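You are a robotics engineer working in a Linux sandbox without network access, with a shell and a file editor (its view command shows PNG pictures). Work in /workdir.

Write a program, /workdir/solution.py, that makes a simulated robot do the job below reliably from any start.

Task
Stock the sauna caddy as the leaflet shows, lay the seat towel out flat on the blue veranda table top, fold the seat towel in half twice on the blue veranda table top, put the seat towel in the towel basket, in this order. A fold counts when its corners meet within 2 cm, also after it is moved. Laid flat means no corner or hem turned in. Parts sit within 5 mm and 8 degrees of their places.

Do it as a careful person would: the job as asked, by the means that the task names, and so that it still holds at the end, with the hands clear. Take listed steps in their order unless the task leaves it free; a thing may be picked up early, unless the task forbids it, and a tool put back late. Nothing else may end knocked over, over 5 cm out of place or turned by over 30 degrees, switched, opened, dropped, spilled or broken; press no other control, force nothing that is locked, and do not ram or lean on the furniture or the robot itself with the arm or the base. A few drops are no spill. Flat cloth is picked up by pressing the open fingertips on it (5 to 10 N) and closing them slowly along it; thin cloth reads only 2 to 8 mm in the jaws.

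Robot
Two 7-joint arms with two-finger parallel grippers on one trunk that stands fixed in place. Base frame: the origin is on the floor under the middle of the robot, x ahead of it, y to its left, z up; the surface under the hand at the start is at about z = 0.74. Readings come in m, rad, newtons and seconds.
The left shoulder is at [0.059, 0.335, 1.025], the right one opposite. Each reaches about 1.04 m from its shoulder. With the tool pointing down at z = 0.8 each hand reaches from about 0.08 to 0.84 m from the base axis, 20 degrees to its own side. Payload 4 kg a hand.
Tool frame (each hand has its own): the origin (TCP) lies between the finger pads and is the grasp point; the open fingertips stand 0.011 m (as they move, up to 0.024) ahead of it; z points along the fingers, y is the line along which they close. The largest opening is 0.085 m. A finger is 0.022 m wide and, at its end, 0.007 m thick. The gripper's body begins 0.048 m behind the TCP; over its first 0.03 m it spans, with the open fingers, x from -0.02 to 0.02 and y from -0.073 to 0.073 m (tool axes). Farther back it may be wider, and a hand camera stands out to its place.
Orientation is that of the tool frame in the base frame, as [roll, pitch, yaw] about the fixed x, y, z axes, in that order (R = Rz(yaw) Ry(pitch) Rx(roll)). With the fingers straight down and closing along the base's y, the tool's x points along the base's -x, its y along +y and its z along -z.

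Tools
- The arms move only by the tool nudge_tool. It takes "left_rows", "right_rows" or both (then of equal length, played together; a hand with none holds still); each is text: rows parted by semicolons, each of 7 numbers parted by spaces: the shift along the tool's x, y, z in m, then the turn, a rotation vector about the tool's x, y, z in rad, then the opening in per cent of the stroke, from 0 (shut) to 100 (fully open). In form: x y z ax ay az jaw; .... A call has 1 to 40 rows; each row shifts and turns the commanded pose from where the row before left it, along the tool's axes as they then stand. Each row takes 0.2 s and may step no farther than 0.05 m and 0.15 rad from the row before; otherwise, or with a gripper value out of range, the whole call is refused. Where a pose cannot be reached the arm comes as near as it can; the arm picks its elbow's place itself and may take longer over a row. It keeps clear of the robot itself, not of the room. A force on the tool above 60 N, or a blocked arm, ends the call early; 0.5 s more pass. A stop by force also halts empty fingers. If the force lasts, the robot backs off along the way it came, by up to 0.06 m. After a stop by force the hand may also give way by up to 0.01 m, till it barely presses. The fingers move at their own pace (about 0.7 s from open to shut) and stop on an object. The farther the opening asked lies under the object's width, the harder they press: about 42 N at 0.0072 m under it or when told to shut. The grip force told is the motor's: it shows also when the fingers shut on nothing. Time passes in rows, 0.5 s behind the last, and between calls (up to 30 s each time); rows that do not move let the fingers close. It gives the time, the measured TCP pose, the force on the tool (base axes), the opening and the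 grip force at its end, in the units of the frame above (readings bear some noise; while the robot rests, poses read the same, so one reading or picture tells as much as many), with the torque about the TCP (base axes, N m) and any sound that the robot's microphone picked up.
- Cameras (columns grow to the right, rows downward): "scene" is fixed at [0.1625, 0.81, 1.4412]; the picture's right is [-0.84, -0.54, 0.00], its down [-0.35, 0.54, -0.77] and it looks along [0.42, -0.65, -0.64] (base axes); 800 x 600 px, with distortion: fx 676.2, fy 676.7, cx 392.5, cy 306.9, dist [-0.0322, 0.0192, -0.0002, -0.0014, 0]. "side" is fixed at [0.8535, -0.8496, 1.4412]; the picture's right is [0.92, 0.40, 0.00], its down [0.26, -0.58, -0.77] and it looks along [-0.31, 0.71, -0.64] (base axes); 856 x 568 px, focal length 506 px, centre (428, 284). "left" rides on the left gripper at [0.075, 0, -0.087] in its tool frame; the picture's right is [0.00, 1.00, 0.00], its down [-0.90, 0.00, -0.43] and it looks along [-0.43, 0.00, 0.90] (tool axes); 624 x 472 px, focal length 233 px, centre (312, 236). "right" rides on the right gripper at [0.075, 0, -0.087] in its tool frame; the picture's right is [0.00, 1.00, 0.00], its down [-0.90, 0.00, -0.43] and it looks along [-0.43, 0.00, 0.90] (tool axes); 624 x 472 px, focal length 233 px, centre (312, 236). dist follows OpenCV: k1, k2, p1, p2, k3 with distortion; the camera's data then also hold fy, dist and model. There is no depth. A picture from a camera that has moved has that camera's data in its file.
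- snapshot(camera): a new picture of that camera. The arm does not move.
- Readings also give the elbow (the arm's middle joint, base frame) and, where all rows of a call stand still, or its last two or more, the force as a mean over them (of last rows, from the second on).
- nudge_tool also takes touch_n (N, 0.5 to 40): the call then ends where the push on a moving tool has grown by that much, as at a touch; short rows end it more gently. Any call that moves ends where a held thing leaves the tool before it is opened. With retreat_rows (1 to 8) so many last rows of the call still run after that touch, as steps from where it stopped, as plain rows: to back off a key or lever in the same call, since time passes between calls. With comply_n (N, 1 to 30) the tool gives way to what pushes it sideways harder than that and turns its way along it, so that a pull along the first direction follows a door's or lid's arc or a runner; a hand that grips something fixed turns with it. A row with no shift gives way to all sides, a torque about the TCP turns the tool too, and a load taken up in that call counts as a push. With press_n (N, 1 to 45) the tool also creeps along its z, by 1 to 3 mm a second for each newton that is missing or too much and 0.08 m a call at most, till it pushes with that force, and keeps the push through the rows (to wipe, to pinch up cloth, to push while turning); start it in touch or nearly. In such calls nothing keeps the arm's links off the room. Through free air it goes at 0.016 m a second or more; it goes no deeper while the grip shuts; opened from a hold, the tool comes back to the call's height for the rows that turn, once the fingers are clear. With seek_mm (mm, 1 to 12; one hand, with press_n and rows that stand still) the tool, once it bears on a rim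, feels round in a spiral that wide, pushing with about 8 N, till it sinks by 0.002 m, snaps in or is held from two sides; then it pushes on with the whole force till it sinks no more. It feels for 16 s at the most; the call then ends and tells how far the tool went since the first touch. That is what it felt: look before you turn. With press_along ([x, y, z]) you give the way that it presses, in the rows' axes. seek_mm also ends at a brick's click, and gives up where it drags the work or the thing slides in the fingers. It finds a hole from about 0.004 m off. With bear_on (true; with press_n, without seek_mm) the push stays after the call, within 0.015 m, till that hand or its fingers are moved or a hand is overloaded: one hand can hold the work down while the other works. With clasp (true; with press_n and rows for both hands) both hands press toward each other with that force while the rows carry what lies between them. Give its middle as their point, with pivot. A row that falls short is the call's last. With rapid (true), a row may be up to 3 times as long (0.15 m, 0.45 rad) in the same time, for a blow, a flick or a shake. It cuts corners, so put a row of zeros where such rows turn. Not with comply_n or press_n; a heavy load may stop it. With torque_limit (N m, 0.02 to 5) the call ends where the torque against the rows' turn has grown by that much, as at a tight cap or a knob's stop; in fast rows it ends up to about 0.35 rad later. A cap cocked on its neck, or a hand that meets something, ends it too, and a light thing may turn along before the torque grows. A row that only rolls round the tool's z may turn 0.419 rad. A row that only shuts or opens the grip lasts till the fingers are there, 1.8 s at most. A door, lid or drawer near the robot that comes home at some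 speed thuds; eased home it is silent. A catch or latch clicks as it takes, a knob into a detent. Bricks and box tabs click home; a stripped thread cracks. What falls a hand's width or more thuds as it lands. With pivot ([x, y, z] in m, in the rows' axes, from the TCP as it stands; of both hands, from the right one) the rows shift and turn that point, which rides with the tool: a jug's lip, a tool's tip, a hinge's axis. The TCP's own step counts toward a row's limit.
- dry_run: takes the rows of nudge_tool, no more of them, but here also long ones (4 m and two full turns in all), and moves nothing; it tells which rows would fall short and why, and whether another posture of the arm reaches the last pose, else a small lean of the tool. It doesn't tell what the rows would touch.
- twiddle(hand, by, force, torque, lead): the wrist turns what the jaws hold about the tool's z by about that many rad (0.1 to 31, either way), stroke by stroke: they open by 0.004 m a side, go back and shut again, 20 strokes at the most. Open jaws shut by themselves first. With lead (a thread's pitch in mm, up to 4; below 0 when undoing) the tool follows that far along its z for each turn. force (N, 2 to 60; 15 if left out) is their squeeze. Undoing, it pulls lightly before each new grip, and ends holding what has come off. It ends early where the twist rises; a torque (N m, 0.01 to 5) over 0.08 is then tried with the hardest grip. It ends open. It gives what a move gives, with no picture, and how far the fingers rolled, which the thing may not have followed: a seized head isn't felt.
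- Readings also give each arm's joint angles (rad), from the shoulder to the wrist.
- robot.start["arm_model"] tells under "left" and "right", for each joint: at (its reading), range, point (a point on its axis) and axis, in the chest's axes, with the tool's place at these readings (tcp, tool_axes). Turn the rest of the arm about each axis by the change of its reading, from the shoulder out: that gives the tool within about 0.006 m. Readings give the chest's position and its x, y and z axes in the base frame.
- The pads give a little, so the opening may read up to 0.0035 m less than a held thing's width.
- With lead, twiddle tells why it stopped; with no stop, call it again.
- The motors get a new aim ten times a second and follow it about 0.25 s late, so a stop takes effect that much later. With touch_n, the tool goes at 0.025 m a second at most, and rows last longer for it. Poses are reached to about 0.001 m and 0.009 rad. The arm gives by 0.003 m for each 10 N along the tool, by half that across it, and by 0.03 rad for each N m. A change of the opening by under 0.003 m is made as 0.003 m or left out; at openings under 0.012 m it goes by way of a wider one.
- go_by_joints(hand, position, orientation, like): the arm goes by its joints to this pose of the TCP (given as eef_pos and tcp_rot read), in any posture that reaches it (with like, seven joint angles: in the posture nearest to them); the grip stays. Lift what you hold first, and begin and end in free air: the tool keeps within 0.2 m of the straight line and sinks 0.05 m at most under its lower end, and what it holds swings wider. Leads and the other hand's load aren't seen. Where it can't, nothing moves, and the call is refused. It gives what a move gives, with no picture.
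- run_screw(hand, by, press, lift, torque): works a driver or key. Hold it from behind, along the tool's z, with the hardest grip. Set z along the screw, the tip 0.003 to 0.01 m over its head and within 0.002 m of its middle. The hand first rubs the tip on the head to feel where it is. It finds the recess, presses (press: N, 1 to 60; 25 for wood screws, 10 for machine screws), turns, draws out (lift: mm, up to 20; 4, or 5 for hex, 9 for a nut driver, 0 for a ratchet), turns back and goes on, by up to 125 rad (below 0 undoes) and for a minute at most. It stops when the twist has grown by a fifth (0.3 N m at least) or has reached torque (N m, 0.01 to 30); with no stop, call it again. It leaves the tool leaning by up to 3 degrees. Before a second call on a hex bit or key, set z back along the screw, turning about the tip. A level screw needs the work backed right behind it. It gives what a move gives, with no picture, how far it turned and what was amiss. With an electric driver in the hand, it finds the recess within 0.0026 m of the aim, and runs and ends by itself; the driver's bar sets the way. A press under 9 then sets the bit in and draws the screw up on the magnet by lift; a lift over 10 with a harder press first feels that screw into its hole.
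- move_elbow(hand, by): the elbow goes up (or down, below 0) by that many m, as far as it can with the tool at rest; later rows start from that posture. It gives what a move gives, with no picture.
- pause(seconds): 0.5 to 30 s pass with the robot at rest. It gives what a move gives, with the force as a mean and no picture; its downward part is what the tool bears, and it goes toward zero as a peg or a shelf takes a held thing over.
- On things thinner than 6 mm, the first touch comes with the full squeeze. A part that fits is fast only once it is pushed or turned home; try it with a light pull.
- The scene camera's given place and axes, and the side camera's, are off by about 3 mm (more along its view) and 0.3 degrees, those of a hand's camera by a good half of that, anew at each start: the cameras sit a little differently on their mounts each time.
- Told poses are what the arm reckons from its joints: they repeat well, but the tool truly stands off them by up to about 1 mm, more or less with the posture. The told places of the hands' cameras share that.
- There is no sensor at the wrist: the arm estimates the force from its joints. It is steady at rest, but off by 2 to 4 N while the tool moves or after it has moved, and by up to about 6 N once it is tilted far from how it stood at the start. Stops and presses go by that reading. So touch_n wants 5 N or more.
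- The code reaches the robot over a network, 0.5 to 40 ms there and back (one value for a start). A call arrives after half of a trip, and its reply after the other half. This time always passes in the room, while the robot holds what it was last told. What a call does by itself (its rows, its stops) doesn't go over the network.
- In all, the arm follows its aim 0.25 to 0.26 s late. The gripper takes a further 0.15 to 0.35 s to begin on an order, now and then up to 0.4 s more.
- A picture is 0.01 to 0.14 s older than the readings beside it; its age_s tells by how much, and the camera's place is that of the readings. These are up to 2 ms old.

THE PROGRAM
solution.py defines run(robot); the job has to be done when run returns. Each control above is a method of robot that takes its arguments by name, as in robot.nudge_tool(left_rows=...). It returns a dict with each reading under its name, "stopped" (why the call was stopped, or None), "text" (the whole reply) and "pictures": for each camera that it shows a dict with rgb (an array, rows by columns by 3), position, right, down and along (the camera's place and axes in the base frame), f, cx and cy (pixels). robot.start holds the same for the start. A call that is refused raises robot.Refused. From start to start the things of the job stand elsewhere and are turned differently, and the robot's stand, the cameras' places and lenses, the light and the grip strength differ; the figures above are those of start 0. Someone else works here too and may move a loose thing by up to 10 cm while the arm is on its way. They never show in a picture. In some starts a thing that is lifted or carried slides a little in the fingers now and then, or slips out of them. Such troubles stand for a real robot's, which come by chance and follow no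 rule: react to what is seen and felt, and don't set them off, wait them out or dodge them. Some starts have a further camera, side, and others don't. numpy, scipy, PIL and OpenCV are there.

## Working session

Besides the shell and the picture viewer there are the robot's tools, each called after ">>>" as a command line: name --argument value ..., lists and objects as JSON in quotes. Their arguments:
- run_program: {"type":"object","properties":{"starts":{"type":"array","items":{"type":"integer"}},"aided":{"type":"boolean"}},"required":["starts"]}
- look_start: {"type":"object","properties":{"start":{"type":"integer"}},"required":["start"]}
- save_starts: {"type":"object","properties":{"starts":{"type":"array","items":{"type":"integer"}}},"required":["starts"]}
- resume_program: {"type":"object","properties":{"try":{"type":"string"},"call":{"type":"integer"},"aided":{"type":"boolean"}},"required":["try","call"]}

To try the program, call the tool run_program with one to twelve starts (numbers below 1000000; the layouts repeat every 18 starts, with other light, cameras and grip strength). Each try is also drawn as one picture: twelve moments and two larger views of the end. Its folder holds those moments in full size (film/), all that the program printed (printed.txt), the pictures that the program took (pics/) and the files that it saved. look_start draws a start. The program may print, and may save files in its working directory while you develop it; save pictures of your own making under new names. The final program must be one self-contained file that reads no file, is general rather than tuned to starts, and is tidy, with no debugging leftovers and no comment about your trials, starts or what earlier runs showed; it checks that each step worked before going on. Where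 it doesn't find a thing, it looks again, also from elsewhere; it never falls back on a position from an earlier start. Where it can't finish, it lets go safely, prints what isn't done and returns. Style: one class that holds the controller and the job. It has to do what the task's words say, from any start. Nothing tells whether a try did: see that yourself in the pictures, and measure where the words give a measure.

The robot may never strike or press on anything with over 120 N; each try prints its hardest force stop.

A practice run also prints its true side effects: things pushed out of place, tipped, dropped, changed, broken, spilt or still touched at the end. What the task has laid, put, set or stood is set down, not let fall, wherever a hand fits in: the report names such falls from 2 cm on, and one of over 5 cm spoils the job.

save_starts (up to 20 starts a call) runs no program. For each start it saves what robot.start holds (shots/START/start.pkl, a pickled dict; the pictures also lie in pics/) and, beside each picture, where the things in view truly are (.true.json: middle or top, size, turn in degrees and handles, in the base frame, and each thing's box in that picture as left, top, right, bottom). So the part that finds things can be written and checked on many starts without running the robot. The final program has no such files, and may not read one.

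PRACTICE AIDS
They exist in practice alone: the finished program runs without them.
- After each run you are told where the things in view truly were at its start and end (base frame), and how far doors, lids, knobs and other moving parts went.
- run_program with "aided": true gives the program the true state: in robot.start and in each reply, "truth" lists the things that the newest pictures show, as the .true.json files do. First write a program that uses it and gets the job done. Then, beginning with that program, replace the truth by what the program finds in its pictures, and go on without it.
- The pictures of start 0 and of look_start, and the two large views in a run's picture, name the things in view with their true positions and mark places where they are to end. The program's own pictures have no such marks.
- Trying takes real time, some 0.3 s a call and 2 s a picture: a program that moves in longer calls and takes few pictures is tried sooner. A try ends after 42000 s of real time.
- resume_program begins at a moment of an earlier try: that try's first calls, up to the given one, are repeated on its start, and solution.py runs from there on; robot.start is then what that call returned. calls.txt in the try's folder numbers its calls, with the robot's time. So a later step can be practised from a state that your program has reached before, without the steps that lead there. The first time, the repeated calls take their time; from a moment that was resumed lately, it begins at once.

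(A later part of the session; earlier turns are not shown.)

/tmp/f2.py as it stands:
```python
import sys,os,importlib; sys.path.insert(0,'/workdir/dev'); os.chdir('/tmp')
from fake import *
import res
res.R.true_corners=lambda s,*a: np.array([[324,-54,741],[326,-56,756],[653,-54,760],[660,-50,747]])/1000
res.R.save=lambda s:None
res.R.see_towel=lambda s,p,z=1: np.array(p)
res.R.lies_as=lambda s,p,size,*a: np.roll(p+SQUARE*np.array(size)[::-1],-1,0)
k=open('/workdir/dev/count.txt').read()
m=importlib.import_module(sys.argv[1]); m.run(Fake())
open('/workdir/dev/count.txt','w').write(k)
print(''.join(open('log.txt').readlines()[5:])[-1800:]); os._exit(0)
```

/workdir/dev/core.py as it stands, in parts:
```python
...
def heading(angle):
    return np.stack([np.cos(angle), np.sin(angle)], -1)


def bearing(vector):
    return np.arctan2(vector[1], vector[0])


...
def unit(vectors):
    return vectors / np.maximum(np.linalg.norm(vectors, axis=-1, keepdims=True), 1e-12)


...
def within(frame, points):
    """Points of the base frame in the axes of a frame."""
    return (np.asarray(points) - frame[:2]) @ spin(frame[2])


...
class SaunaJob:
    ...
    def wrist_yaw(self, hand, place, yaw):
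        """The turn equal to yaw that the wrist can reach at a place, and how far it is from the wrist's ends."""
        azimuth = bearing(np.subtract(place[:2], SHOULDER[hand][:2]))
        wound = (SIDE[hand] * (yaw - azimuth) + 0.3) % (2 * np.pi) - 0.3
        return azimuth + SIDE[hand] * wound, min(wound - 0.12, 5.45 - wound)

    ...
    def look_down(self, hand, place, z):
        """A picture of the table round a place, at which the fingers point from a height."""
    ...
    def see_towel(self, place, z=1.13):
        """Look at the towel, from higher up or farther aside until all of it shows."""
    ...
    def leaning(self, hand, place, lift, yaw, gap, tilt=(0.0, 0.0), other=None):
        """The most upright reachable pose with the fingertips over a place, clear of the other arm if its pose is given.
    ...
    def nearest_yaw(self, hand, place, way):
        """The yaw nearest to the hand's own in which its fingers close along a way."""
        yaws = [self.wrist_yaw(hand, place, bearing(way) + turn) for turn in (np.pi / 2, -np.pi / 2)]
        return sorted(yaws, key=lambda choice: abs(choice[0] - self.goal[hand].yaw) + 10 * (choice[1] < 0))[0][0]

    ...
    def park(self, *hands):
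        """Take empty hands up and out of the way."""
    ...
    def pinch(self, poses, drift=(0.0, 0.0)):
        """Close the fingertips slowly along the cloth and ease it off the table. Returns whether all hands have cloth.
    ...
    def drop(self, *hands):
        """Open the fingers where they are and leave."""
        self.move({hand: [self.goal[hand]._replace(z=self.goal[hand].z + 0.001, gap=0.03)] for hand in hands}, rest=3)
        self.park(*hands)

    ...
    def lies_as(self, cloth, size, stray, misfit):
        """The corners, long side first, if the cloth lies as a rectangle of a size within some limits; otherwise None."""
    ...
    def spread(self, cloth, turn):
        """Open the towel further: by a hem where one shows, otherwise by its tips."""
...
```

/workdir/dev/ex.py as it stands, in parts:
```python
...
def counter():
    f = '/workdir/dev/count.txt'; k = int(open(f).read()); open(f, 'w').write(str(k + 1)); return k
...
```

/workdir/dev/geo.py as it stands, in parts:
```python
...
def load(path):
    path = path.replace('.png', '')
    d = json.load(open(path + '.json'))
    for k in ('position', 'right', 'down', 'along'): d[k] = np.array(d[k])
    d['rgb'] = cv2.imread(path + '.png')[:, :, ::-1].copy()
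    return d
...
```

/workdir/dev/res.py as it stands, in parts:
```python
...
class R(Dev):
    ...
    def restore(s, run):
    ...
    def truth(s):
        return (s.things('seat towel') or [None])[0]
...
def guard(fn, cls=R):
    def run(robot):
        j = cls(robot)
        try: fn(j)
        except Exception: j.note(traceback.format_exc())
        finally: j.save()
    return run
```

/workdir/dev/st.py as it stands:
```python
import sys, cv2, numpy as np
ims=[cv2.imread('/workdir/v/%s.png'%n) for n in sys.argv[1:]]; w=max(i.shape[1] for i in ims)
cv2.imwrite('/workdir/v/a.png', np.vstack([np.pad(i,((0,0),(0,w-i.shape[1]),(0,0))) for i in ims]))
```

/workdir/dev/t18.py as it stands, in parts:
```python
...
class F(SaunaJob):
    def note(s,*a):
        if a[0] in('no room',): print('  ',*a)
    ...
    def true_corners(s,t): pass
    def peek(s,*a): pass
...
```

```bash
cd /workdir/dev && for f in o2.py cp.py res.py ex.py devjob.py whole.py; do echo "#### $f"; cat $f; done
```

```text
#### o2.py
"""order II experiments"""
from ex import *
STRIP = (TOWEL[0], TOWEL[1] / 2)
class O(R):
    def edges(s, corners, way):
        """The rear and the front edge along a way, each from its right end to its left."""
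        pairs = np.split(corners[np.argsort(corners @ way)], 2)
        return np.array([pair[np.argsort(pair @ leftward(way))] for pair in pairs])

    def fold(s, grips, depth, least, skim, lean, plough):
        """grips: for each hand, a point of the moving edge and its goal."""
        gap = depth + 0.012
        ways = {hand: unit(goal - edge) for hand, (edge, goal) in grips.items()}
        yaws = {hand: s.nearest_yaw(hand, (edge + goal) / 2, ways[hand]) for hand, (edge, goal) in grips.items()}
        def at(hand, share, along, lift, tilt, gap=0.0):
            edge, goal = grips[hand]
            return s.leaning(hand, edge + share * (goal - edge) + along * ways[hand], lift, yaws[hand], gap, tilt * ways[hand])
        def lead(*points, **options):
            return s.move({hand: [at(hand, *point) for point in points] for hand in grips}, **options)
        flap = np.mean([np.linalg.norm(goal - edge) for edge, goal in grips.values()]) / 2 - depth
        s.park(*SIDE)
        lead(*((0, depth - gap / 2, lift, 0.05, gap) for lift in (0.12, 0.025)), rest=1)
        if not (s.pinch({hand: at(hand, 0, depth - gap / 2, 0.0, 0.05, gap) for hand in grips}, unit(sum(ways.values())))
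                and min(map(s.width, grips)) > least):
            return s.drop(*grips)
        s.true_corners('pinched')
        lead(*((0.5, -flap * np.cos(swing), 0.85 * flap * np.sin(swing), lean * max(0.0, swing - 1.2) / 1.1) for swing in np.arange(0.5, 2.4, 0.3)), pace=0.03, rest=1)
        s.true_corners('arc')
        lead((1, -depth - 0.012, 0.035, lean), (1, -depth, skim - 0.006, lean), pace=0.015, rest=1)
        s.true_corners('down'); s.peek(*grips)
        lead((1, plough[0] - depth, skim - 0.006, lean, 0.028), rest=3)
        s.true_corners('open'); s.peek(*grips)
        lead(*((1, along - depth, skim + lift, lean, 0.028) for along, lift in plough[1:]), pace=0.012)
        s.peek(*grips)
        lead((1, plough[-1][0] - depth, 0.1, 0.0, 0.028))
        s.true_corners('left')
        return True

    def iron(s, strokes, clear, pin, hump=0.0, floor=0.0, stroke=STROKE):
        """strokes: for each hand, a point of an edge and the way outward."""
        yaws = {hand: s.nearest_yaw(hand, edge, way) for hand, (edge, way) in strokes.items()}
        def at(hand, gap, lift):
            edge, way = strokes[hand]
            rise = clear + hump * np.interp(gap + 0.007 - pin, (-0.07, -0.04, -0.025, 0.0), (0, 1, 1, 0))
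            return s.leaning(hand, edge + (gap / 2 - pin) * way, floor + lift, yaws[hand], gap, rise / (gap + 0.007) * way)
        gaps = np.linspace(s.G0, stroke, 1 + round((stroke - s.G0) / 0.006))
        s.move({hand: [at(hand, gaps[0], lift) for lift in (0.08, 0.03)] for hand in strokes}, rest=1)
        paths = {}
        for hand in strokes:
            s.go(hand, at(hand, gaps[0], -0.004), touch_n=6)
            level = s.tool(hand)[0][2] - at(hand, gaps[0], 0.0).z
            s.note('level', hand, round(level, 4))
            paths[hand] = [at(hand, late, level - s.PRESS)._replace(gap=gap) for late, gap in zip(np.r_[gaps[0], gaps[:-1]], gaps)] + [at(hand, stroke, level - s.PRESS)]
        s.peek(*strokes)
        s.move(paths, rest=2)
        s.note('force', [s.state[hand + '_ft_force'] for hand in strokes])
        s.peek(*strokes)
        s.move({hand: [at(hand, stroke, lift) for lift in (0.03, 0.1)] for hand in strokes})
        s.true_corners('ironed')

    def fold_first(s, corners):
        moving, goal = s.edges(corners, heading(np.pi))
        point = lambda edge, share: edge[0] + share * (edge[1] - edge[0])
        share = s.INSET1 / TOWEL[0]
        if s.fold({hand: (point(moving, at), point(goal, at) + (-s.OVER1, -s.SKEW)) for hand, at in (('left', share), ('right', 1 - share))}, s.DEPTH1, 0.0007, s.SKIM1, s.LEAN1, s.PLOUGH1):
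            for inset, *how in s.IRON1:
                s.iron({hand: (point(goal, at), unit(goal[0] - moving[0])) for hand, at in (('left', inset / TOWEL[0]), ('right', 1 - inset / TOWEL[0]))}, s.CLEAR1, *how)
        s.park(*SIDE)

    def fold_second(s, corners):
        moving, goal = s.edges(corners, heading(-np.pi / 2))
        point = lambda edge, inset=s.INSET2: edge[0] + inset * unit(edge[1] - edge[0])
        if s.fold({'left': (point(moving), point(goal) + (s.ASIDE, -s.OVER2))}, s.DEPTH2, 0.0027, s.SKIM2, s.LEAN2, s.PLOUGH2):
            for inset, *how in s.IRON2:
                s.iron({'left': (point(goal, inset), unit(goal[0] - moving[0]))}, s.CLEAR2, *how)
        s.park(*SIDE)

def main(j):
    j.restore('012_start11'); k = counter(); v = VARIANTS[k % len(VARIANTS)]
    j.__dict__.update(BASE); j.__dict__.update(v); j.note('VAR', v)
    if j.FIRST:
        corners = j.lies_as(j.see_towel(j.site), TOWEL, 0.03, 0.04); j.true_corners('flat')
        j.fold_first(corners)
    corners = j.lies_as(j.see_towel(j.site + (-0.08, 0.0), 1.13), STRIP, 0.03, 0.04); j.true_corners('half'); j.note('HALF at call', j.robot.n)
    if not j.SECOND: return
    j.fold_second(corners)
    corners = j.lies_as(j.see_towel(j.site + (-0.08, -0.1), 1.0), np.array(TOWEL) / 2, 0.03, 0.04); j.note('== spread', spread(j.true_corners('quarter')))
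    j.note('QUARTER at call', j.robot.n)
    if not j.STOW: return
    crease, way = heading(0.0), heading(j.basket[2] - np.pi / 2)
    for k in range(3):
        across = leftward(corners[1] - corners[0] + corners[2] - corners[3])
        swerve = wrap(bearing(way) - bearing(across * np.sign(across @ crease)))
        place, crease = j.basket[:2] - 0.255 * way, way
        if abs(swerve) < 0.09 and np.linalg.norm(corners.mean(0) - place) < 0.012: break
        j.note('turn', round(swerve, 2), corners.mean(0) - place); j.turn_stack(corners.mean(0), place, swerve)
        corners = j.lies_as(j.see_towel(place, 1.0), np.array(TOWEL) / 2, 0.03, 0.04); j.note('== turned', spread(j.true_corners('turned')))
    j.note('STAGED at call', j.robot.n)
    j.stow(corners); j.look_down('right', j.basket[:2], 0.95); j.note('== stowed', spread(j.true_corners('stowed')))
BASE = dict(FIRST=False, SECOND=True, STOW=False, G0=0.014, PRESS=0.002, DEPTH3=0.05, LIFT3=0.062,
            LEAN1=0.5, DEPTH1=0.045, INSET1=0.06, OVER1=0.0, SKEW=0.005, SKIM1=0.016, IRON1=[(0.03, 0.07)], CLEAR1=0.004, PLOUGH1=[0.012, (0.045, 0.0)],
            LEAN2=0.5, DEPTH2=0.046, INSET2=0.075, OVER2=0.0, ASIDE=0.008, SKIM2=0.02, IRON2=[(0.025, 0.07)], CLEAR2=0.006, PLOUGH2=[0.012, (0.046, 0.0)])
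VARIANTS = [dict(PLOUGH2=[0.004, (0.004, 0.03)], IRON2=[(0.075, 0.1, 0.012), (0.03, 0.075)]),
            dict(PLOUGH2=[0.012, (0.04, 0.02)], IRON2=[(0.05, 0.078, 0.006)]),
            dict(OVER2=-0.012)]
run = guard(main, O)
#### cp.py
"""stow by the corner cluster"""
from o2 import *
import o2
class P(O):
    def stow(s, corners):
        hand, depth = 'right', s.DEPTH3
        k = int(np.argmin(corners.sum(1)))
        tip, middle = corners[k], corners.mean(0)
        way, gap, length = unit(tip - middle), depth + s.OUTSIDE, np.hypot(*TOWEL) / 2 - depth
        grip = tip - depth * way
        yaw = s.nearest_yaw(hand, grip, way)
        pose = s.leaning(hand, grip + gap / 2 * way, 0.0, yaw, gap, -s.TILT3 * way)
        s.park('left')
        s.go(hand, *(pose._replace(z=pose.z + lift) for lift in (0.1, 0.025)), rest=1); s.peek(hand)
        if not s.pinch({hand: pose}, -way): return s.drop(hand)
        s.true_corners('pinched')
        along = heading(s.basket[2] - np.arctan2(TOWEL[1], TOWEL[0]) + s.BIAS)
        turn = wrap(bearing(along) - bearing(way))
        end = s.basket[:2] + (np.hypot(*TOWEL) / 4 - depth + s.AHEAD) * heading(bearing(along) - s.BIAS)
        at = lambda back, lift, gap=0.0: s.leaning(hand, end - back * along, lift + 0.005, yaw + turn, gap)
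        s.go(hand, s.leaning(hand, grip - 0.02 * way, 0.06, yaw, 0.0), pace=0.015, rest=1); s.note('w', s.width(hand)); s.peek(hand)
        if s.LOW:
            s.go(hand, at(0.3, s.LOW), pace=0.015); s.true_corners('hung')
            s.go(hand, at(0.15, s.LOW), pace=0.02); s.true_corners('over')
            s.go(hand, at(0.07, 0.06), pace=0.02); s.true_corners('landing')
        else:
            s.go(hand, s.leaning(hand, grip - 0.1 * way, 0.17, yaw, 0.0), s.leaning(hand, middle, length + 0.05, yaw, 0.0), pace=0.03); s.true_corners('hung')
            s.go(hand, at(length - s.BACK, length + 0.06), pace=0.025, rest=4); s.true_corners('over')
            s.go(hand, at(length - s.BACK, length), at(0.085, 0.13), pace=0.02); s.true_corners('landing')
        s.go(hand, at(0.015, 0.03), at(0.0, 0.01), pace=0.02, rest=1); s.true_corners('down'); s.peek(hand)
        s.go(hand, at(-0.01, 0.01, 0.036), rest=3); s.peek(hand)
        s.go(hand, at(-0.01, 0.08, 0.036)); s.note('== left', spread(s.true_corners('left')))
        s.iron({hand: (end + depth * along, along)}, s.CLEAR3, s.PIN3, floor=0.005, stroke=s.PIN3 + 0.002)
def main(j):
    j.restore('012_start11'); k = counter(); v = VARIANTS[k % len(VARIANTS)]
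    j.__dict__.update(o2.BASE); j.__dict__.update(BASE); j.__dict__.update(v); j.note('VAR', v)
    corners = j.lies_as(j.see_towel(j.site + (-0.08, -0.1), 1.0), np.array(TOWEL) / 2, 0.03, 0.04); j.true_corners('quarter')
    j.stow(corners); j.look_down('right', j.basket[:2], 0.95); j.note('== stowed', spread(j.true_corners('stowed')))
BASE = dict(DEPTH3=0.06, OUTSIDE=0.014, TILT3=0.06, BACK=0.04, AHEAD=0.005, BIAS=0.0, LOW=0, PIN3=0.075, CLEAR3=0.004)
VARIANTS = [dict(), dict(LOW=0.09)]
run = guard(main, P)
#### res.py
"""set a job up for a resumed try"""
from devjob import *
import re
class R(Dev):
    DEPTH=0.002; INSET=0.012; GAP=0.04; ROUNDS=6; FOLD_GAP=0.04
    def restore(s, run):
        log = open(f'/workdir/runs/{run}/log.txt').read(); f = lambda t: np.array(t.split(), float)
        m = re.findall(r'calibrated \[(.*?)\] \S+ \[(.*?)\]', log)[-1]
        s.caddy = f(m[0]); s.mount['left'] = f(m[1]) / 1000
        s.leaflet = f(re.findall(r'leaflet \[(.*?)\]', log)[-1]); s.basket = f(re.findall(r'basket \[(.*?)\]', log)[-1])
        s.front = float(re.findall(r'front ([\d.]+)', log)[-1]); s.site = f(re.findall(r'site \[(.*?)\]', log)[-1])
        s.stocked = list(PARTS)
        s.note('calibrated', s.caddy, 1, s.mount['left'] * 1000); s.note('leaflet', s.leaflet); s.note('front', s.front, 'basket', s.basket); s.note('site', s.site); s.note('STOCKED')
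        for h in SIDE:
            s.goal[h] = s.goal[h]._replace(yaw=s.wrist_yaw(h, s.goal[h], s.goal[h].yaw)[0])
    def truth(s):
        return (s.things('seat towel') or [None])[0]
    def tell(s, tag):
        t = s.truth()
        if t: s.note('T', tag, 'open', t['lies_open'], 'top', t['top_z'], t['own_corners'])
    def true_corners(s, tag=None):
        s.robot.snapshot(camera='scene')
        c = np.array(s.truth()['own_corners'])
        if tag: s.note('C', tag, np.round((c - (0, 0, 0.741)) * 1000).astype(int).tolist(), s.truth()['top_z'])
        return c
    def peek(s, *hands):
        for h in hands: s.look(h)
    def side(s, place, way=(0.0, 1.0), hand='right', lean=0.55, lift=0.05):
        way = np.array(way); old = s.goal[hand]
        yaw = s.wrist_yaw(hand, place, bearing(way))[0]
        s.go(hand, s.leaning(hand, place, 0.13, yaw, STROKE), s.leaning(hand, place, lift, yaw, STROKE, lean * way), rest=2); s.look(hand)
        s.go(hand, s.leaning(hand, place, 0.13, yaw, STROKE))
    def scene(s):
        s.robot.snapshot(camera='scene')
def guard(fn, cls=R):
    def run(robot):
        j = cls(robot)
        try: fn(j)
        except Exception: j.note(traceback.format_exc())
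        finally: j.save()
    return run
#### ex.py
from res import *
def counter():
    f = '/workdir/dev/count.txt'; k = int(open(f).read()); open(f, 'w').write(str(k + 1)); return k
def squeeze(j, poses, final, depth=0.0035, drift=(0.0, 0.0), touch=True):
    """press and close to a final gap"""
    closing = {}
    for hand, pose in poses.items():
        if touch: j.go(hand, pose._replace(z=pose.z - 0.008), touch_n=6)
        level = j.tool(hand)[0][2] - depth if touch else pose.z
        gaps = np.linspace(pose.gap, final, 2 + int((pose.gap - final) / 0.0055))
        sag = np.array([tip_reach(g) for g in gaps]); levels = level + 0.85 * np.r_[0, sag[:-1] - sag[0]]
        shut = np.r_[0, pose.gap - gaps[:-1]]
        closing[hand] = [pose._replace(x=pose.x + 0.001 * (k % 2) + drift[0] * d, y=pose.y + drift[1] * d, z=z, gap=gap) for k, (z, gap, d) in enumerate(zip(levels, gaps, shut))]
    j.move(closing, rest=3)
    j.note('squeeze', round(final, 3), [(j.width(h), j.state[h + '_ft_force'][2]) for h in poses])
    return {h: p[-1] for h, p in closing.items()}
def ease(j, last, top=0.02):
    j.move({h: [p._replace(z=p.z + rise) for rise in np.geomspace(0.0015, top, 9)] for h, p in last.items()}, rest=1)
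    j.note('eased', [j.width(h) for h in last])
def pressed(j, poses, final, force=7, drift=0.0):
    """touch, then close under a steady push"""
    for hand, pose in poses.items(): j.go(hand, pose._replace(z=pose.z - 0.008), touch_n=6)
    gap = next(iter(poses.values())).gap
    gaps = np.r_[np.linspace(gap, final, 2 + int((gap - final) / 0.007)), final, final]
    j.state = j.robot.nudge_tool(**{h + '_rows': '; '.join(f'{0.001 * (-1) ** k} 0 0 0 0 0 {100 * g / STROKE:.1f}' for k, g in enumerate(gaps)) for h in poses}, press_n=force)
    j.note('pressed', final, [(j.width(h), j.state[h + '_ft_force'][2]) for h in poses])
    for h in poses: j.resync(h); j.goal[h] = j.goal[h]._replace(gap=final)
    return {h: j.goal[h] for h in poses}
def leaned(j, hold, gap, lean):
    """hands at a hold, leaning toward -y about the fingertips"""
    out = {}
    for h, p in j.hands_at(hold, gap).items():
        q = p._replace(roll=lean * np.sign(np.cos(p.yaw))); shift = tip_reach(gap) * (tool_axes(p)[:, 2] - tool_axes(q)[:, 2])
        out[h] = Pose(*(q[:3] + shift + (gap / 2 + 0.007) * abs(np.sin(lean)) * UP), *q[3:])
    return out
def along(j, steps, **k):
    P = [leaned(j, *s) for s in steps]; j.hold = steps[-1][0]
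    return j.move({h: [p[h] for p in P] for h in SIDE}, **k)
def tilted_at(j, hold, gap, tilt):
    """hands at a hold with the fingers pointing a little along the horizontal vector tilt (its length is the angle)"""
    out = {}
    for h, p in j.hands_at(hold, gap).items():
        a = np.linalg.norm(tilt); axes = Rotation.from_rotvec(np.cross(-UP, raised(tilt, 0.0))).as_matrix() @ tool_axes(p)
        yaw, pitch, roll = Rotation.from_matrix(axes * [-1, 1, -1]).as_euler('ZYX')
        low = lambda A: np.abs(A[2, :2]) @ (0.011, gap / 2 + 0.007)
        shift = tip_reach(gap) * (tool_axes(p)[:, 2] - axes[:, 2]) + (low(axes) - low(tool_axes(p))) * UP
        out[h] = Pose(*(p[:3] + shift), p.yaw + wrap(yaw - p.yaw), -pitch, roll, gap)
    return out
def path(j, steps, **k):
    P = [tilted_at(j, *s) for s in steps]; j.hold = steps[-1][0]
    return j.move({h: [p[h] for p in P] for h in SIDE}, **k)
def spread(c):
    return int(1000 * cdist(c, c).max())
def quarter(j, tag):
    corners = j.lies_as(j.see_towel(j.site, 1.0), np.array(TOWEL) / 2, 0.06, 0.07); j.note('==', tag, spread(j.true_corners(tag))); return corners
def edge_pinch(j, a, b, inward, d, tilt, inset=0.014, beyond=0.012, depth=0.0035):
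    """a: right end, b: left end"""
    way = unit(b - a); gap = d + beyond; mid = (d - beyond) / 2 * inward
    grip = hold_between(*raised([b - inset * way + mid, a + inset * way + mid], 0.0))
    j.note('twist', j.choose_twist([grip], gap), j.twist)
    def pinch(poses, press=True):
        tilted = tilted_at(j, grip, gap, tilt * inward)
        j.move({h: [p._replace(z=p.z + 0.02)] for h, p in tilted.items()}); j.peek('right')
        last = squeeze(j, tilted, d / 2, depth, drift=inward / 2); j.peek('right')
        last = squeeze(j, last, 0.0, drift=inward / 2, touch=False); j.true_corners('p2')
        ease(j, last); j.peek(*SIDE)
        return True
    j.pinch = pinch
    j.pinch_pair(grip, gap)
    j.hold = shifted(j.hold, gap / 2 * inward)
def tip_pose(j, hand, place, lift, yaw, gap, tilt):
    """fingertips' middle over place, lowest point at lift, fingers pointing along the horizontal vector tilt"""
    up = tool_axes(Pose(0, 0, 0, yaw)); axes = Rotation.from_rotvec(np.cross(-UP, raised(np.array(tilt, float), 0.0))).as_matrix() @ up
    y, pitch, roll = Rotation.from_matrix(axes * [-1, 1, -1]).as_euler('ZYX')
    tips = raised(place, TABLE + lift + np.abs(axes[2, :2]) @ (0.011, gap / 2 + 0.007))
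    return Pose(*(tips - tip_reach(gap) * axes[:, 2]), yaw + wrap(y - yaw), -pitch, roll, gap)
def sides(j):
    c = j.lies_as(j.see_towel(j.site, 1.05), (TOWEL[1], TOWEL[0] / 2), 0.03, 0.04); j.true_corners('half')
    return [sorted(side, key=lambda p: p[0]) for side in np.split(c[np.argsort(c[:, 1])], 2)]
def line(ends, depth, lift, inset=0.016):
    way = unit(ends[1] - ends[0]); off = depth * leftward(way)
    return hold_between(*raised([ends[0] + inset * way + off, ends[1] - inset * way + off], lift))
#### devjob.py
import sys, pickle, time, json, traceback
sys.path.insert(0, '/workdir/dev')
from core import *
import core
np.set_printoptions(suppress=True, linewidth=200, precision=4)
NAMES = {'first can': 'berry cordial can', 'second can': 'berry cordial can', 'green bottle': 'green scent bottle', 'brown bottle': 'brown scent bottle',
         'grey bottle': 'grey scent bottle', 'balm pot': 'foot balm pot', 'soap': 'round yellow soap', 'brush': 'round bath brush'}

def watchdog(limit):
    """Ends a practice try that takes too long."""
    import threading, os, signal, faulthandler
    def late(*a): raise TimeoutError('watchdog')
    try:
        signal.signal(signal.SIGALRM, late); signal.alarm(int(limit))
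    except ValueError:
        pass
    t = threading.Timer(limit + 120, lambda: os._exit(3)); t.daemon = True; t.start()

class Spy:
    """Logs every call of the robot."""
    def __init__(s, robot):
        s._r = robot; s.start = robot.start; s.Refused = robot.Refused; s.n = 0; s.truth = robot.start.get('truth'); s.t = robot.start.get('t', 0)
        s.f = open('log.txt', 'w', buffering=1); s.t0 = time.time()
    def __getattr__(s, name):
        fn = getattr(s._r, name)
        def call(**kw):
            r = fn(**kw); s.n += 1
            if r.get('truth') and (name == 'snapshot' or not s.truth): s.truth = r['truth']
            s.t = r.get('t', s.t)
            if r.get('stopped') and 'as much as was asked' not in r['stopped']: print(f'  [{s.n}] STOP', r['stopped'][:200], file=s.f)
            for l in r['text'].split('\n'):
                if name != 'dry_run' and any(k in l for k in ('out of reach', 'sound', 'heard', 'thud', 'click')): print(f'  [{s.n}] !!', l[:200], file=s.f)
            return r
        return call

class Dev(SaunaJob):
    LIMIT = 3300
    def __init__(s, robot):
        s.views = []; watchdog(s.LIMIT)
        super().__init__(Spy(robot))
    def note(s, *a):
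        print(f'[{s.robot.n} v{len(s.views) - 1} t{s.robot.t:.0f} r{time.time() - s.robot.t0:.0f}]', *a, file=s.robot.f)
    def look(s, hand):
        v = super().look(hand)
        s.views.append(dict(hand=hand, tool=v['tool'], gap=s.width(hand), truth=s.robot.truth, mount=s.mount[hand].copy(), n=s.robot.n, goal=dict(s.goal),
                            tools={h: s.tool(h) for h in SIDE}, by=sys._getframe(1).f_code.co_name))
        v['index'] = len(s.views) - 1; s.save()
        return v
    def save(s):
        pickle.dump(s.views, open('views.pkl', 'wb'))
    def things(s, name):
        return [t for t in s.robot.truth if t['name'] == name] if s.robot.truth else []
#### whole.py
"""whole job with logs"""
from ex import *
import os
class W(R):
    LIMIT = 4200
    ROUNDS = 16; LANDING = 0.04; DEPTH2 = 0.048; INSET2 = 0.065; OVER = 0.001; ASIDE = 0.004; LEAN2 = 0.5; SKIM = 0.02; DEPTH3 = 0.05; LIFT3 = 0.062
    def inspect(s, corners):
        c = s.true_corners('quarter'); s.note('== spread', spread(c))
        s.look_down('left', c.mean(0)[:2], 0.86)
    def pinch(s, *a, **k):
        ok = super().pinch(*a, **k); s.save(); return ok
def number():
    m = re.search(r'start(\d+)', os.getcwd()); return int(m.group(1)) if m else 0
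def main(j):
    j.home('right')
    ok = j.stock_caddy(); j.note('STOCKED', ok)
    j.park('left')
    if ok and j.find_site():
        done = j.tend_towel()
        if done:
            j.look_down('right', j.basket[:2], 0.95); j.park('right'); c = j.true_corners('stowed'); j.look_down('left', c.mean(0)[:2], 0.9)
            j.note('== stowed', spread(c))
        print('done', done)
run = guard(main, W)
```

```bash
cd /workdir && cat runs/072_start11/log.txt | cut -c1-220 | tail -32; ls runs | tail -5; python - <<'E'
import pickle
v=pickle.load(open('/workdir/runs/072_start11/views.pkl','rb'))
for t in v[-1]['truth']:
    if 'towel' in t['name']: print(t)
E
```

```text
[0 v-1 t486 r0] calibrated [0.5185 0.432  4.7348] 1 [0.7416 0.1548 0.2183 0.5557 1.5992 0.9539]
[0 v-1 t486 r0] leaflet [ 0.7348  0.2318 -0.0935]
[0 v-1 t486 r0] front 0.27400000000000013 basket [ 0.5363 -0.4247 -0.4135]
[0 v-1 t486 r0] site [0.49  0.025]
[0 v-1 t486 r0] STOCKED
[0 v-1 t486 r0] VAR {'LOW': 0.09}
[2 v0 t487 r2] sheet [5. 4. 7. 1.] stray 5.6 area 1.066
[3 v0 t487 r3] C quarter [[318, -151, 17], [317, -158, 0], [318, -151, 4], [322, -165, 9]] 0.761
[7 v1 t495 r15] touch right [ 0.332 -0.146  0.757 -0.65  -0.     0.06   0.074] 0.0001
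[8 v1 t499 r49] shut [(0.0076, [-1.7, -5.6, 16.5])]
[9 v1 t502 r72] eased [0.0065]
[11 v2 t502 r74] C pinched [[345, -113, 46], [350, -117, 9], [348, -117, 29], [355, -122, 18]] 0.787
[12 v2 t503 r87] w 0.0065
[15 v3 t506 r109] C hung [[420, -235, 132], [428, -236, 95], [426, -235, 115], [435, -235, 104]] 0.873
[17 v3 t508 r126] C over [[492, -362, 132], [499, -365, 95], [497, -364, 115], [506, -367, 104]] 0.873
[19 v3 t510 r140] C landing [[531, -431, 103], [537, -435, 65], [536, -434, 85], [544, -437, 75]] 0.844
[21 v3 t512 r158] C down [[566, -491, 52], [571, -496, 15], [570, -495, 35], [577, -499, 24]] 0.806
[26 v5 t514 r179] C left [[573, -541, 37], [571, -528, 5], [574, -536, 20], [581, -539, 7]] 0.803
[26 v5 t514 r179] == left 34
[28 v5 t521 r194] level right 0.0033
[30 v6 t525 r223] force [[0.3, 1.2, 3.7]]
[33 v7 t526 r230] C ironed [[576, -554, 24], [572, -538, 5], [573, -541, 12], [583, -543, 5]] 0.802
[36 v8 t531 r236] C stowed [[576, -554, 24], [572, -538, 5], [573, -541, 12], [583, -543, 5]] 0.802
[36 v8 t531 r236] == stowed 25
068_start11
069_start11
070_start11
071_start11
072_start11Traceback (most recent call last):
  File "<stdin>", line 2, in <module>
ModuleNotFoundError: No module named 'core'
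```

```bash
cd /workdir/dev && python - <<'E'
import pickle
v=pickle.load(open('/workdir/runs/072_start11/views.pkl','rb'))
for k in (0,2,5,7,8):
  for t in v[k]['truth']:
    if 'towel' in t['name'] and (k==0 or 'basket' not in t['name']): print(k,t)
E
cat sc2.py both.py last.py ../lg.sh
```

```text
0 {'name': 'seat towel', 'centre': [0.398, -0.055, 0.744], 'corners': [[0.318, 0.055, 0.753], [0.322, -0.165, 0.75], [0.484, -0.156, 0.741], [0.486, 0.052, 0.754]], 'top_z': 0.761, 'own_corners': [[0.318, -0.151, 0.758], [0.317, -0.158, 0.741], [0.318, -0.151, 0.745], [0.322, -0.165, 0.75]], 'lies_open': 0.25}
0 {'name': 'towel basket', 'top': [0.538, -0.43, 0.745], 'size': [0.215, 0.265], 'yaw': -114.0}
0 {'name': 'towel basket', 'centre': [0.538, -0.43, 0.76], 'size': [0.225, 0.275, 0.04], 'yaw': -114.0, 'tilt': 0, 'foot_top_z': [0.74, 0.78]}
2 {'name': 'seat towel', 'centre': [0.398, -0.056, 0.746], 'corners': [[0.316, 0.05, 0.753], [0.322, -0.11, 0.744], [0.482, -0.16, 0.741], [0.483, 0.049, 0.753]], 'top_z': 0.787, 'own_corners': [[0.345, -0.113, 0.787], [0.35, -0.117, 0.75], [0.348, -0.117, 0.77], [0.355, -0.122, 0.759]], 'lies_open': 0.24}
5 {'name': 'seat towel', 'centre': [0.564, -0.421, 0.753], 'corners': [[0.433, -0.4, 0.747], [0.61, -0.527, 0.768], [0.685, -0.421, 0.746], [0.554, -0.301, 0.793]], 'top_z': 0.803, 'own_corners': [[0.576, -0.513, 0.795], [0.572, -0.518, 0.752], [0.577, -0.519, 0.777], [0.578, -0.521, 0.765]], 'lies_open': 0.24}
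7 {'name': 'seat towel', 'centre': [0.562, -0.422, 0.752], 'corners': [[0.43, -0.399, 0.747], [0.575, -0.554, 0.766], [0.685, -0.421, 0.746], [0.553, -0.302, 0.792]], 'top_z': 0.802, 'own_corners': [[0.575, -0.554, 0.766], [0.571, -0.538, 0.746], [0.573, -0.541, 0.753], [0.582, -0.543, 0.746]], 'lies_open': 0.25}
8 {'name': 'seat towel', 'centre': [0.561, -0.422, 0.752], 'corners': [[0.43, -0.4, 0.747], [0.576, -0.554, 0.765], [0.685, -0.421, 0.746], [0.553, -0.302, 0.792]], 'top_z': 0.802, 'own_corners': [[0.576, -0.554, 0.765], [0.572, -0.538, 0.746], [0.573, -0.541, 0.753], [0.583, -0.543, 0.746]], 'lies_open': 0.25}
"""sc2.py run x0 y0 x1 y1 cols width [first last]: crops of the scene pictures"""
from rd import *
d=glob.glob('/workdir/runs/'+sys.argv[1])[0]; x0,y0,x1,y1,cols,w=map(int,sys.argv[2:8])
fs=sorted(glob.glob(d+'/pics/*_scene.png'),key=lambda f:int(os.path.basename(f).split('_')[0]))
if len(sys.argv)>8: fs=fs[int(sys.argv[8]):int(sys.argv[9])]
ims=[]
for f in fs:
    im=cv2.resize(cv2.imread(f)[y0:y1,x0:x1],(w,int(w*(y1-y0)/(x1-x0))),interpolation=cv2.INTER_CUBIC); cv2.putText(im,os.path.basename(f)[:4],(2,18),0,0.6,(0,255,255),2); ims.append(im)
mont(ims,'/workdir/v/a.png',cols,w,ims[0].shape[0])
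"""both.py cols width run : watcher's views (upright) and peeks, in order"""
from rd import *
ims=[]
for a in sys.argv[3:]:
    d,_,idx=a.partition(':'); r=Run(d)
    for i in [int(i) for i in idx.split(',')] if idx else range(len(r.meta)):
        m=r.meta[i]; im=cv2.imread(r.files[i])
        if m['by'] in ('watch','side'): im=im[245:375,222:402][::-1,::-1]
        elif m['by']=='peek': im=im[205:335,222:402]
        else: continue
        im=cv2.resize(im,None,fx=3,fy=3,interpolation=cv2.INTER_CUBIC); im=np.clip(255*(im/255)**0.7,0,255).astype(np.uint8)
        cv2.putText(im,'v%d %.1f'%(i,1000*m['gap']),(2,24),0,0.9,(0,255,255),2); ims.append(im)
w=int(sys.argv[2]); mont(ims,'/workdir/v/a.png',int(sys.argv[1]),w,int(w*130/180))
"""last.py width run...: the last hand picture of each run"""
from rd import *
w=int(sys.argv[1]); ims=[]
for a in sys.argv[2:]:
    r=Run(a); ims.append(r.bgr(len(r.meta)-1)[20:340,130:494])
mont(ims,'/workdir/v/a.png',min(4,len(ims)),w,int(w*320/364))
#!/bin/bash
# lg.sh run... : the log without its head
for r in "$@"; do for d in /workdir/runs/${r}*; do echo "--- ${d##*/}"; tail -n +6 $d/log.txt | grep -vE "touch|level|force|sheet| at call" | cut -d']' -f2- | cut -c1-150; done; done
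```

```bash
cd /workdir/dev && cat > cp.py <<'E'
"""stow by the corner cluster"""
from o2 import *
import o2
def tow(grip, angle, end, along, reach, trail):
    """A bent way from a grip to an end, and the directions that a towed thing takes on it."""
    shares = np.linspace(0, 1, 25)[:, None]
    points = (1 - shares) ** 2 * grip + 2 * shares * (1 - shares) * (end - reach * along) + shares ** 2 * end
    angles = [angle]
    for step in np.diff(points, axis=0):
        angles.append(angles[-1] + step @ heading(angles[-1] + np.pi / 2) / trail)
    return points, np.array(angles)
class P(O):
    def pose_note(s, tag, hand='right'):
        c = s.true_corners(tag); t = s.truth()
        s.note('   dir', round(np.degrees(bearing(c.mean(0)[:2] - t['centre'][:2]))), 'hand', round(np.degrees(s.goal[hand].yaw - s.yaw0 + s.angle0)), 'centre', np.round(1000 * within(s.basket, t['centre'][:2])))
        return c
    def stow(s, corners):
        hand, depth = 'right', s.DEPTH3
        k = int(np.argmin(corners.sum(1)))
        tip, middle = corners[k], corners.mean(0)
        way, gap = unit(tip - middle), depth + s.OUTSIDE
        grip = tip - depth * way
        yaw = s.nearest_yaw(hand, grip, way)
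        s.yaw0, s.angle0 = yaw, bearing(way)
        pose = s.leaning(hand, grip + gap / 2 * way, 0.0, yaw, gap, -s.TILT3 * way)
        s.park('left')
        s.go(hand, *(pose._replace(z=pose.z + lift) for lift in (0.1, 0.025)), rest=1); s.peek(hand)
        if not s.pinch({hand: pose}, -way): return s.drop(hand)
        s.pose_note('pinched')
        final = s.basket[2] - np.arctan2(TOWEL[1], TOWEL[0])
        along = heading(final)
        end = s.basket[:2] + (np.hypot(*TOWEL) / 4 - depth + s.AHEAD) * along
        points, angles = min((tow(grip, bearing(way), end, heading(s.basket[2] + s.BIAS), reach, s.TRAIL) for reach in np.arange(0, 0.3, 0.005)), key=lambda path: abs(path[1][-1] - final))
        left = np.r_[np.cumsum(np.linalg.norm(np.diff(points, axis=0), axis=1)[::-1])[::-1], 0]
        lifts = np.minimum(np.interp(left, (0, 0.015, 0.07, 0.15), (0.015, 0.035, 0.065, s.LOW)), np.interp(left[0] - left, (0, 0.03, 0.1), (0.03, 0.06, s.LOW)))
        s.note('final', round(np.degrees(final)), round(np.degrees(angles[-1])), np.round(points[::6], 3).tolist())
        path = [s.leaning(hand, point, lift, yaw + angle - angles[0], 0.0) for point, angle, lift in zip(points, angles, lifts)]
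        for part, tag in ((path[:9], 'third'), (path[9:17], 'two'), (path[17:], 'down')):
            s.go(hand, *part, pace=0.02); s.pose_note(tag)
        s.peek(hand)
        at = lambda ahead, lift, gap: s.leaning(hand, end + ahead * along, lift, path[-1].yaw, gap)
        s.go(hand, at(0.005, 0.015, 0.036), rest=3); s.peek(hand)
        s.go(hand, at(0.005, 0.085, 0.036), rest=1); s.peek(hand); s.note('== left', spread(s.pose_note('left')))
        s.note('LEFT at call', s.robot.n, end, final)
def main(j):
    j.restore('012_start11'); k = counter(); v = VARIANTS[k % len(VARIANTS)]
    j.__dict__.update(o2.BASE); j.__dict__.update(BASE); j.__dict__.update(v); j.note('VAR', v)
    corners = j.lies_as(j.see_towel(j.site + (-0.08, -0.1), 1.0), np.array(TOWEL) / 2, 0.03, 0.04); j.true_corners('quarter')
    j.stow(corners); j.look_down('right', j.basket[:2], 0.95); j.note('== stowed', spread(j.true_corners('stowed')))
BASE = dict(DEPTH3=0.06, OUTSIDE=0.014, TILT3=0.06, AHEAD=0.0, BIAS=0.0, LOW=0.09, TRAIL=0.2)
VARIANTS = [dict()]
run = guard(main, P)
E
python - <<'E'
import sys; sys.path.insert(0,'/workdir/dev')
from cp import *
import pickle
L=pickle.load(open('layouts.pkl','rb')); print(type(L), (L[0] if isinstance(L,list) else list(L.items())[0]))
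b=np.array([0.5363,-0.4247,-0.4135]); final=b[2]-np.arctan2(.33,.43)
for W in (0.15,0.2,0.25):
  for reach in (0,0.05,0.1,0.15,0.2):
    p,a=tow(np.array([.355,-.115]),np.radians(-127),b[:2]+0.075*heading(final),heading(b[2]),reach,W); print(W,reach,round(np.degrees(a[-1])),round(np.degrees(final)),p[12].round(3))
E
python -u /tmp/f2.py cp 2>&1 | tail -3; echo 0 > count.txt
```

```text
<class 'dict'> (0, {'caddy': array([0.6235, 0.3961, 4.5895]), 'leaflet': array([ 0.8188,  0.3163, -0.031 ]), 'basket': array([ 0.5893, -0.4182, -0.006 ]), 'front': 0.3730000000000002, 'site': array([ 0.57 , -0.005])})
0.15 0 -63 -61 [ 0.518 -0.397]
0.15 0.05 -59 -61 [ 0.495 -0.387]
0.15 0.1 -55 -61 [ 0.472 -0.376]
0.15 0.15 -52 -61 [ 0.449 -0.366]
0.15 0.2 -49 -61 [ 0.427 -0.356]
0.2 0 -68 -61 [ 0.518 -0.397]
0.2 0.05 -65 -61 [ 0.495 -0.387]
0.2 0.1 -62 -61 [ 0.472 -0.376]
0.2 0.15 -59 -61 [ 0.449 -0.366]
0.2 0.2 -57 -61 [ 0.427 -0.356]
0.25 0 -72 -61 [ 0.518 -0.397]
0.25 0.05 -70 -61 [ 0.495 -0.387]
0.25 0.1 -68 -61 [ 0.472 -0.376]
0.25 0.15 -66 -61 [ 0.449 -0.366]
0.25 0.2 -64 -61 [ 0.427 -0.356]
TypeError: 'NoneType' object is not subscriptable
```

>>> resume_program --try "061_start11" --call 304 --aided true

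```text
start 11: the program ran to its end; ended at 515 s after 26 calls; force stops 0; side effects: none; picture: runs/073_start11/film.png
truly, at the start (base frame, m): sauna caddy middle [0.518, 0.431, 0.751], turned -89.0 degrees; brown scent bottle middle [0.473, 0.252, 0.785], turned -10.0 degrees; green scent bottle middle [0.456, 0.054, 0.785], turned 76.0 degrees; grey scent bottle middle [0.583, 0.138, 0.785], turned 20.0 degrees; foot balm pot middle [0.299, 0.191, 0.766], turned 135.0 degrees; round yellow soap middle [0.364, 0.019, 0.758], turned -65.0 degrees; round bath brush middle [0.482, 0.181, 0.773], turned -59.0 degrees; berry cordial can middle [0.591, 0.212, 0.786], turned 46.0 degrees; berry cordial can middle [0.641, -0.006, 0.786], turned 26.0 degrees; seat towel middle [0.446, -0.115, 0.759], its own corners [[0.456, -0.01, 0.741], [0.511, -0.158, 0.741], [0.392, -0.23, 0.742], [0.347, -0.063, 0.756]], 27% lying open; blue veranda table top top [0.62, -0.05, 0.74], turned -90.0 degrees; towel basket top [0.538, -0.43, 0.745], turned -114.0 degrees; towel basket middle [0.538, -0.43, 0.76], turned -114.0 degrees; sauna caddy leaflet middle [0.83, 0.223, 0.873], turned -95.0 degrees
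truly, at the end (base frame, m): sauna caddy middle [0.518, 0.431, 0.751], turned -89.0 degrees; brown scent bottle middle [0.561, 0.468, 0.793], turned -92.0 degrees; green scent bottle middle [0.563, 0.397, 0.793], turned 136.0 degrees; grey scent bottle middle [0.483, 0.466, 0.793], turned 19.0 degrees; foot balm pot middle [0.484, 0.395, 0.774], turned 135.0 degrees; round yellow soap middle [0.405, 0.463, 0.766], turned -65.0 degrees; round bath brush middle [0.407, 0.393, 0.781], turned -59.0 degrees; berry cordial can middle [0.639, 0.399, 0.794], turned 39.0 degrees; berry cordial can middle [0.637, 0.47, 0.794], turned 25.0 degrees; seat towel middle [0.545, -0.428, 0.75], its own corners [[0.583, -0.546, 0.772], [0.573, -0.533, 0.746], [0.577, -0.541, 0.759], [0.584, -0.54, 0.746]], 26% lying open; blue veranda table top top [0.62, -0.05, 0.74], turned -90.0 degrees; towel basket top [0.538, -0.43, 0.745], turned -114.0 degrees; towel basket middle [0.538, -0.43, 0.76], turned -114.0 degrees
```

```bash
cd /workdir/dev && ../lg.sh 073; grep LEFT ../runs/073*/log.txt; python sc2.py '073*' 440 60 680 330 7 230 -7 99; cp ../v/a.png ../v/b.png; python last.py 500 '073*'; cp ../v/a.png ../v/c.png; python st.py b c a
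```

```text
--- 073_start11
 VAR {}
 C quarter [[318, -151, 17], [317, -158, 0], [318, -151, 4], [322, -165, 9]] 0.761
 shut [(0.0058, [-1.4, -5.6, 15.6])]
 eased [0.005]
 C pinched [[343, -111, 44], [349, -116, 9], [347, -115, 27], [355, -121, 19]] 0.785
    dir -129 hand -127 centre [-276.  280.]
 final -61 -61 [[0.355, -0.116], [0.411, -0.263], [0.466, -0.374], [0.52, -0.45], [0.573, -0.491]]
 C third [[415, -302, 125], [424, -305, 90], [422, -304, 108], [432, -306, 100]] 0.866
    dir -94 hand -93 centre [-171.  118.]
 C two [[489, -424, 108], [497, -429, 73], [495, -427, 91], [504, -431, 83]] 0.849
    dir -84 hand -109 centre [-65.  32.]
 C down [[561, -485, 51], [568, -490, 15], [567, -489, 34], [575, -494, 25]] 0.792
    dir -70 hand -114 centre [8. 2.]
 C left [[583, -546, 31], [573, -533, 5], [577, -541, 18], [584, -540, 5]] 0.772
    dir -73 hand -115 centre [9. 0.]
 == left 30
 C stowed [[583, -546, 31], [573, -533, 5], [577, -541, 18], [584, -540, 5]] 0.772
 == stowed 30
[23 v5 t514 r161] LEFT at call 23 [ 0.5727 -0.4909] -1.0680707673233913
```

View /workdir/v/a.png

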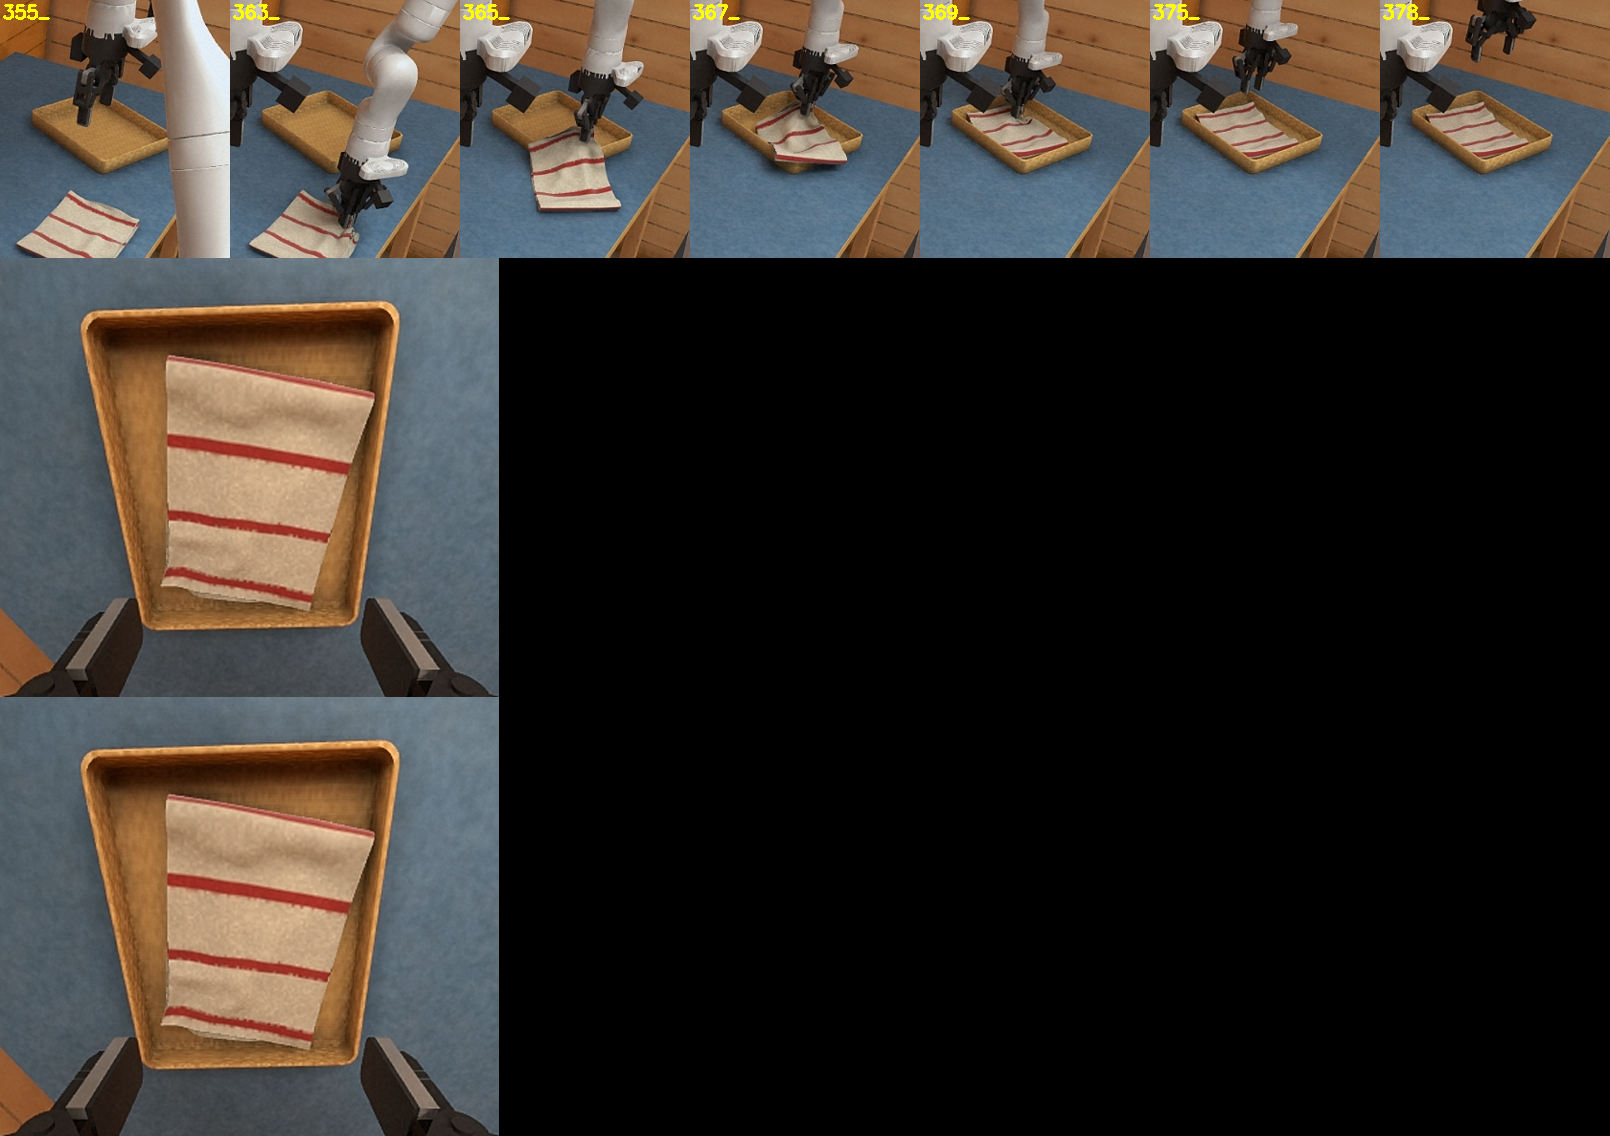

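```bash
cd /workdir/dev && python - <<'E'
s=open('cp.py').read()
s=s.replace("yaw = s.nearest_yaw(hand, grip, way)\n","yaw = s.wrist_yaw(hand, grip, bearing(way) - np.pi / 2)[0]\n")
open('cp.py','w').write(s)
E
echo 0 > count.txt
```

```text
(no output)
```

>>> resume_program --try "061_start11" --call 304 --aided true

```text
start 11: the program ran to its end; ended at 524 s after 26 calls; force stops 0; side effects: none; picture: runs/074_start11/film.png
truly, at the start (base frame, m): sauna caddy middle [0.518, 0.431, 0.751], turned -89.0 degrees; brown scent bottle middle [0.473, 0.252, 0.785], turned -10.0 degrees; green scent bottle middle [0.456, 0.054, 0.785], turned 76.0 degrees; grey scent bottle middle [0.583, 0.138, 0.785], turned 20.0 degrees; foot balm pot middle [0.299, 0.191, 0.766], turned 135.0 degrees; round yellow soap middle [0.364, 0.019, 0.758], turned -65.0 degrees; round bath brush middle [0.482, 0.181, 0.773], turned -59.0 degrees; berry cordial can middle [0.591, 0.212, 0.786], turned 46.0 degrees; berry cordial can middle [0.641, -0.006, 0.786], turned 26.0 degrees; seat towel middle [0.446, -0.115, 0.759], its own corners [[0.456, -0.01, 0.741], [0.511, -0.158, 0.741], [0.392, -0.23, 0.742], [0.347, -0.063, 0.756]], 27% lying open; blue veranda table top top [0.62, -0.05, 0.74], turned -90.0 degrees; towel basket top [0.538, -0.43, 0.745], turned -114.0 degrees; towel basket middle [0.538, -0.43, 0.76], turned -114.0 degrees; sauna caddy leaflet middle [0.83, 0.223, 0.873], turned -95.0 degrees
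truly, at the end (base frame, m): sauna caddy middle [0.518, 0.431, 0.751], turned -89.0 degrees; brown scent bottle middle [0.561, 0.468, 0.793], turned -92.0 degrees; green scent bottle middle [0.563, 0.397, 0.793], turned 136.0 degrees; grey scent bottle middle [0.483, 0.466, 0.793], turned 19.0 degrees; foot balm pot middle [0.484, 0.395, 0.774], turned 135.0 degrees; round yellow soap middle [0.405, 0.463, 0.766], turned -65.0 degrees; round bath brush middle [0.407, 0.393, 0.781], turned -59.0 degrees; berry cordial can middle [0.639, 0.399, 0.794], turned 39.0 degrees; berry cordial can middle [0.637, 0.47, 0.794], turned 25.0 degrees; seat towel middle [0.529, -0.427, 0.749], its own corners [[0.586, -0.533, 0.776], [0.586, -0.52, 0.746], [0.586, -0.525, 0.76], [0.592, -0.525, 0.748]], 26% lying open; blue veranda table top top [0.62, -0.05, 0.74], turned -90.0 degrees; towel basket top [0.538, -0.43, 0.745], turned -114.0 degrees; towel basket middle [0.538, -0.43, 0.76], turned -114.0 degrees
```

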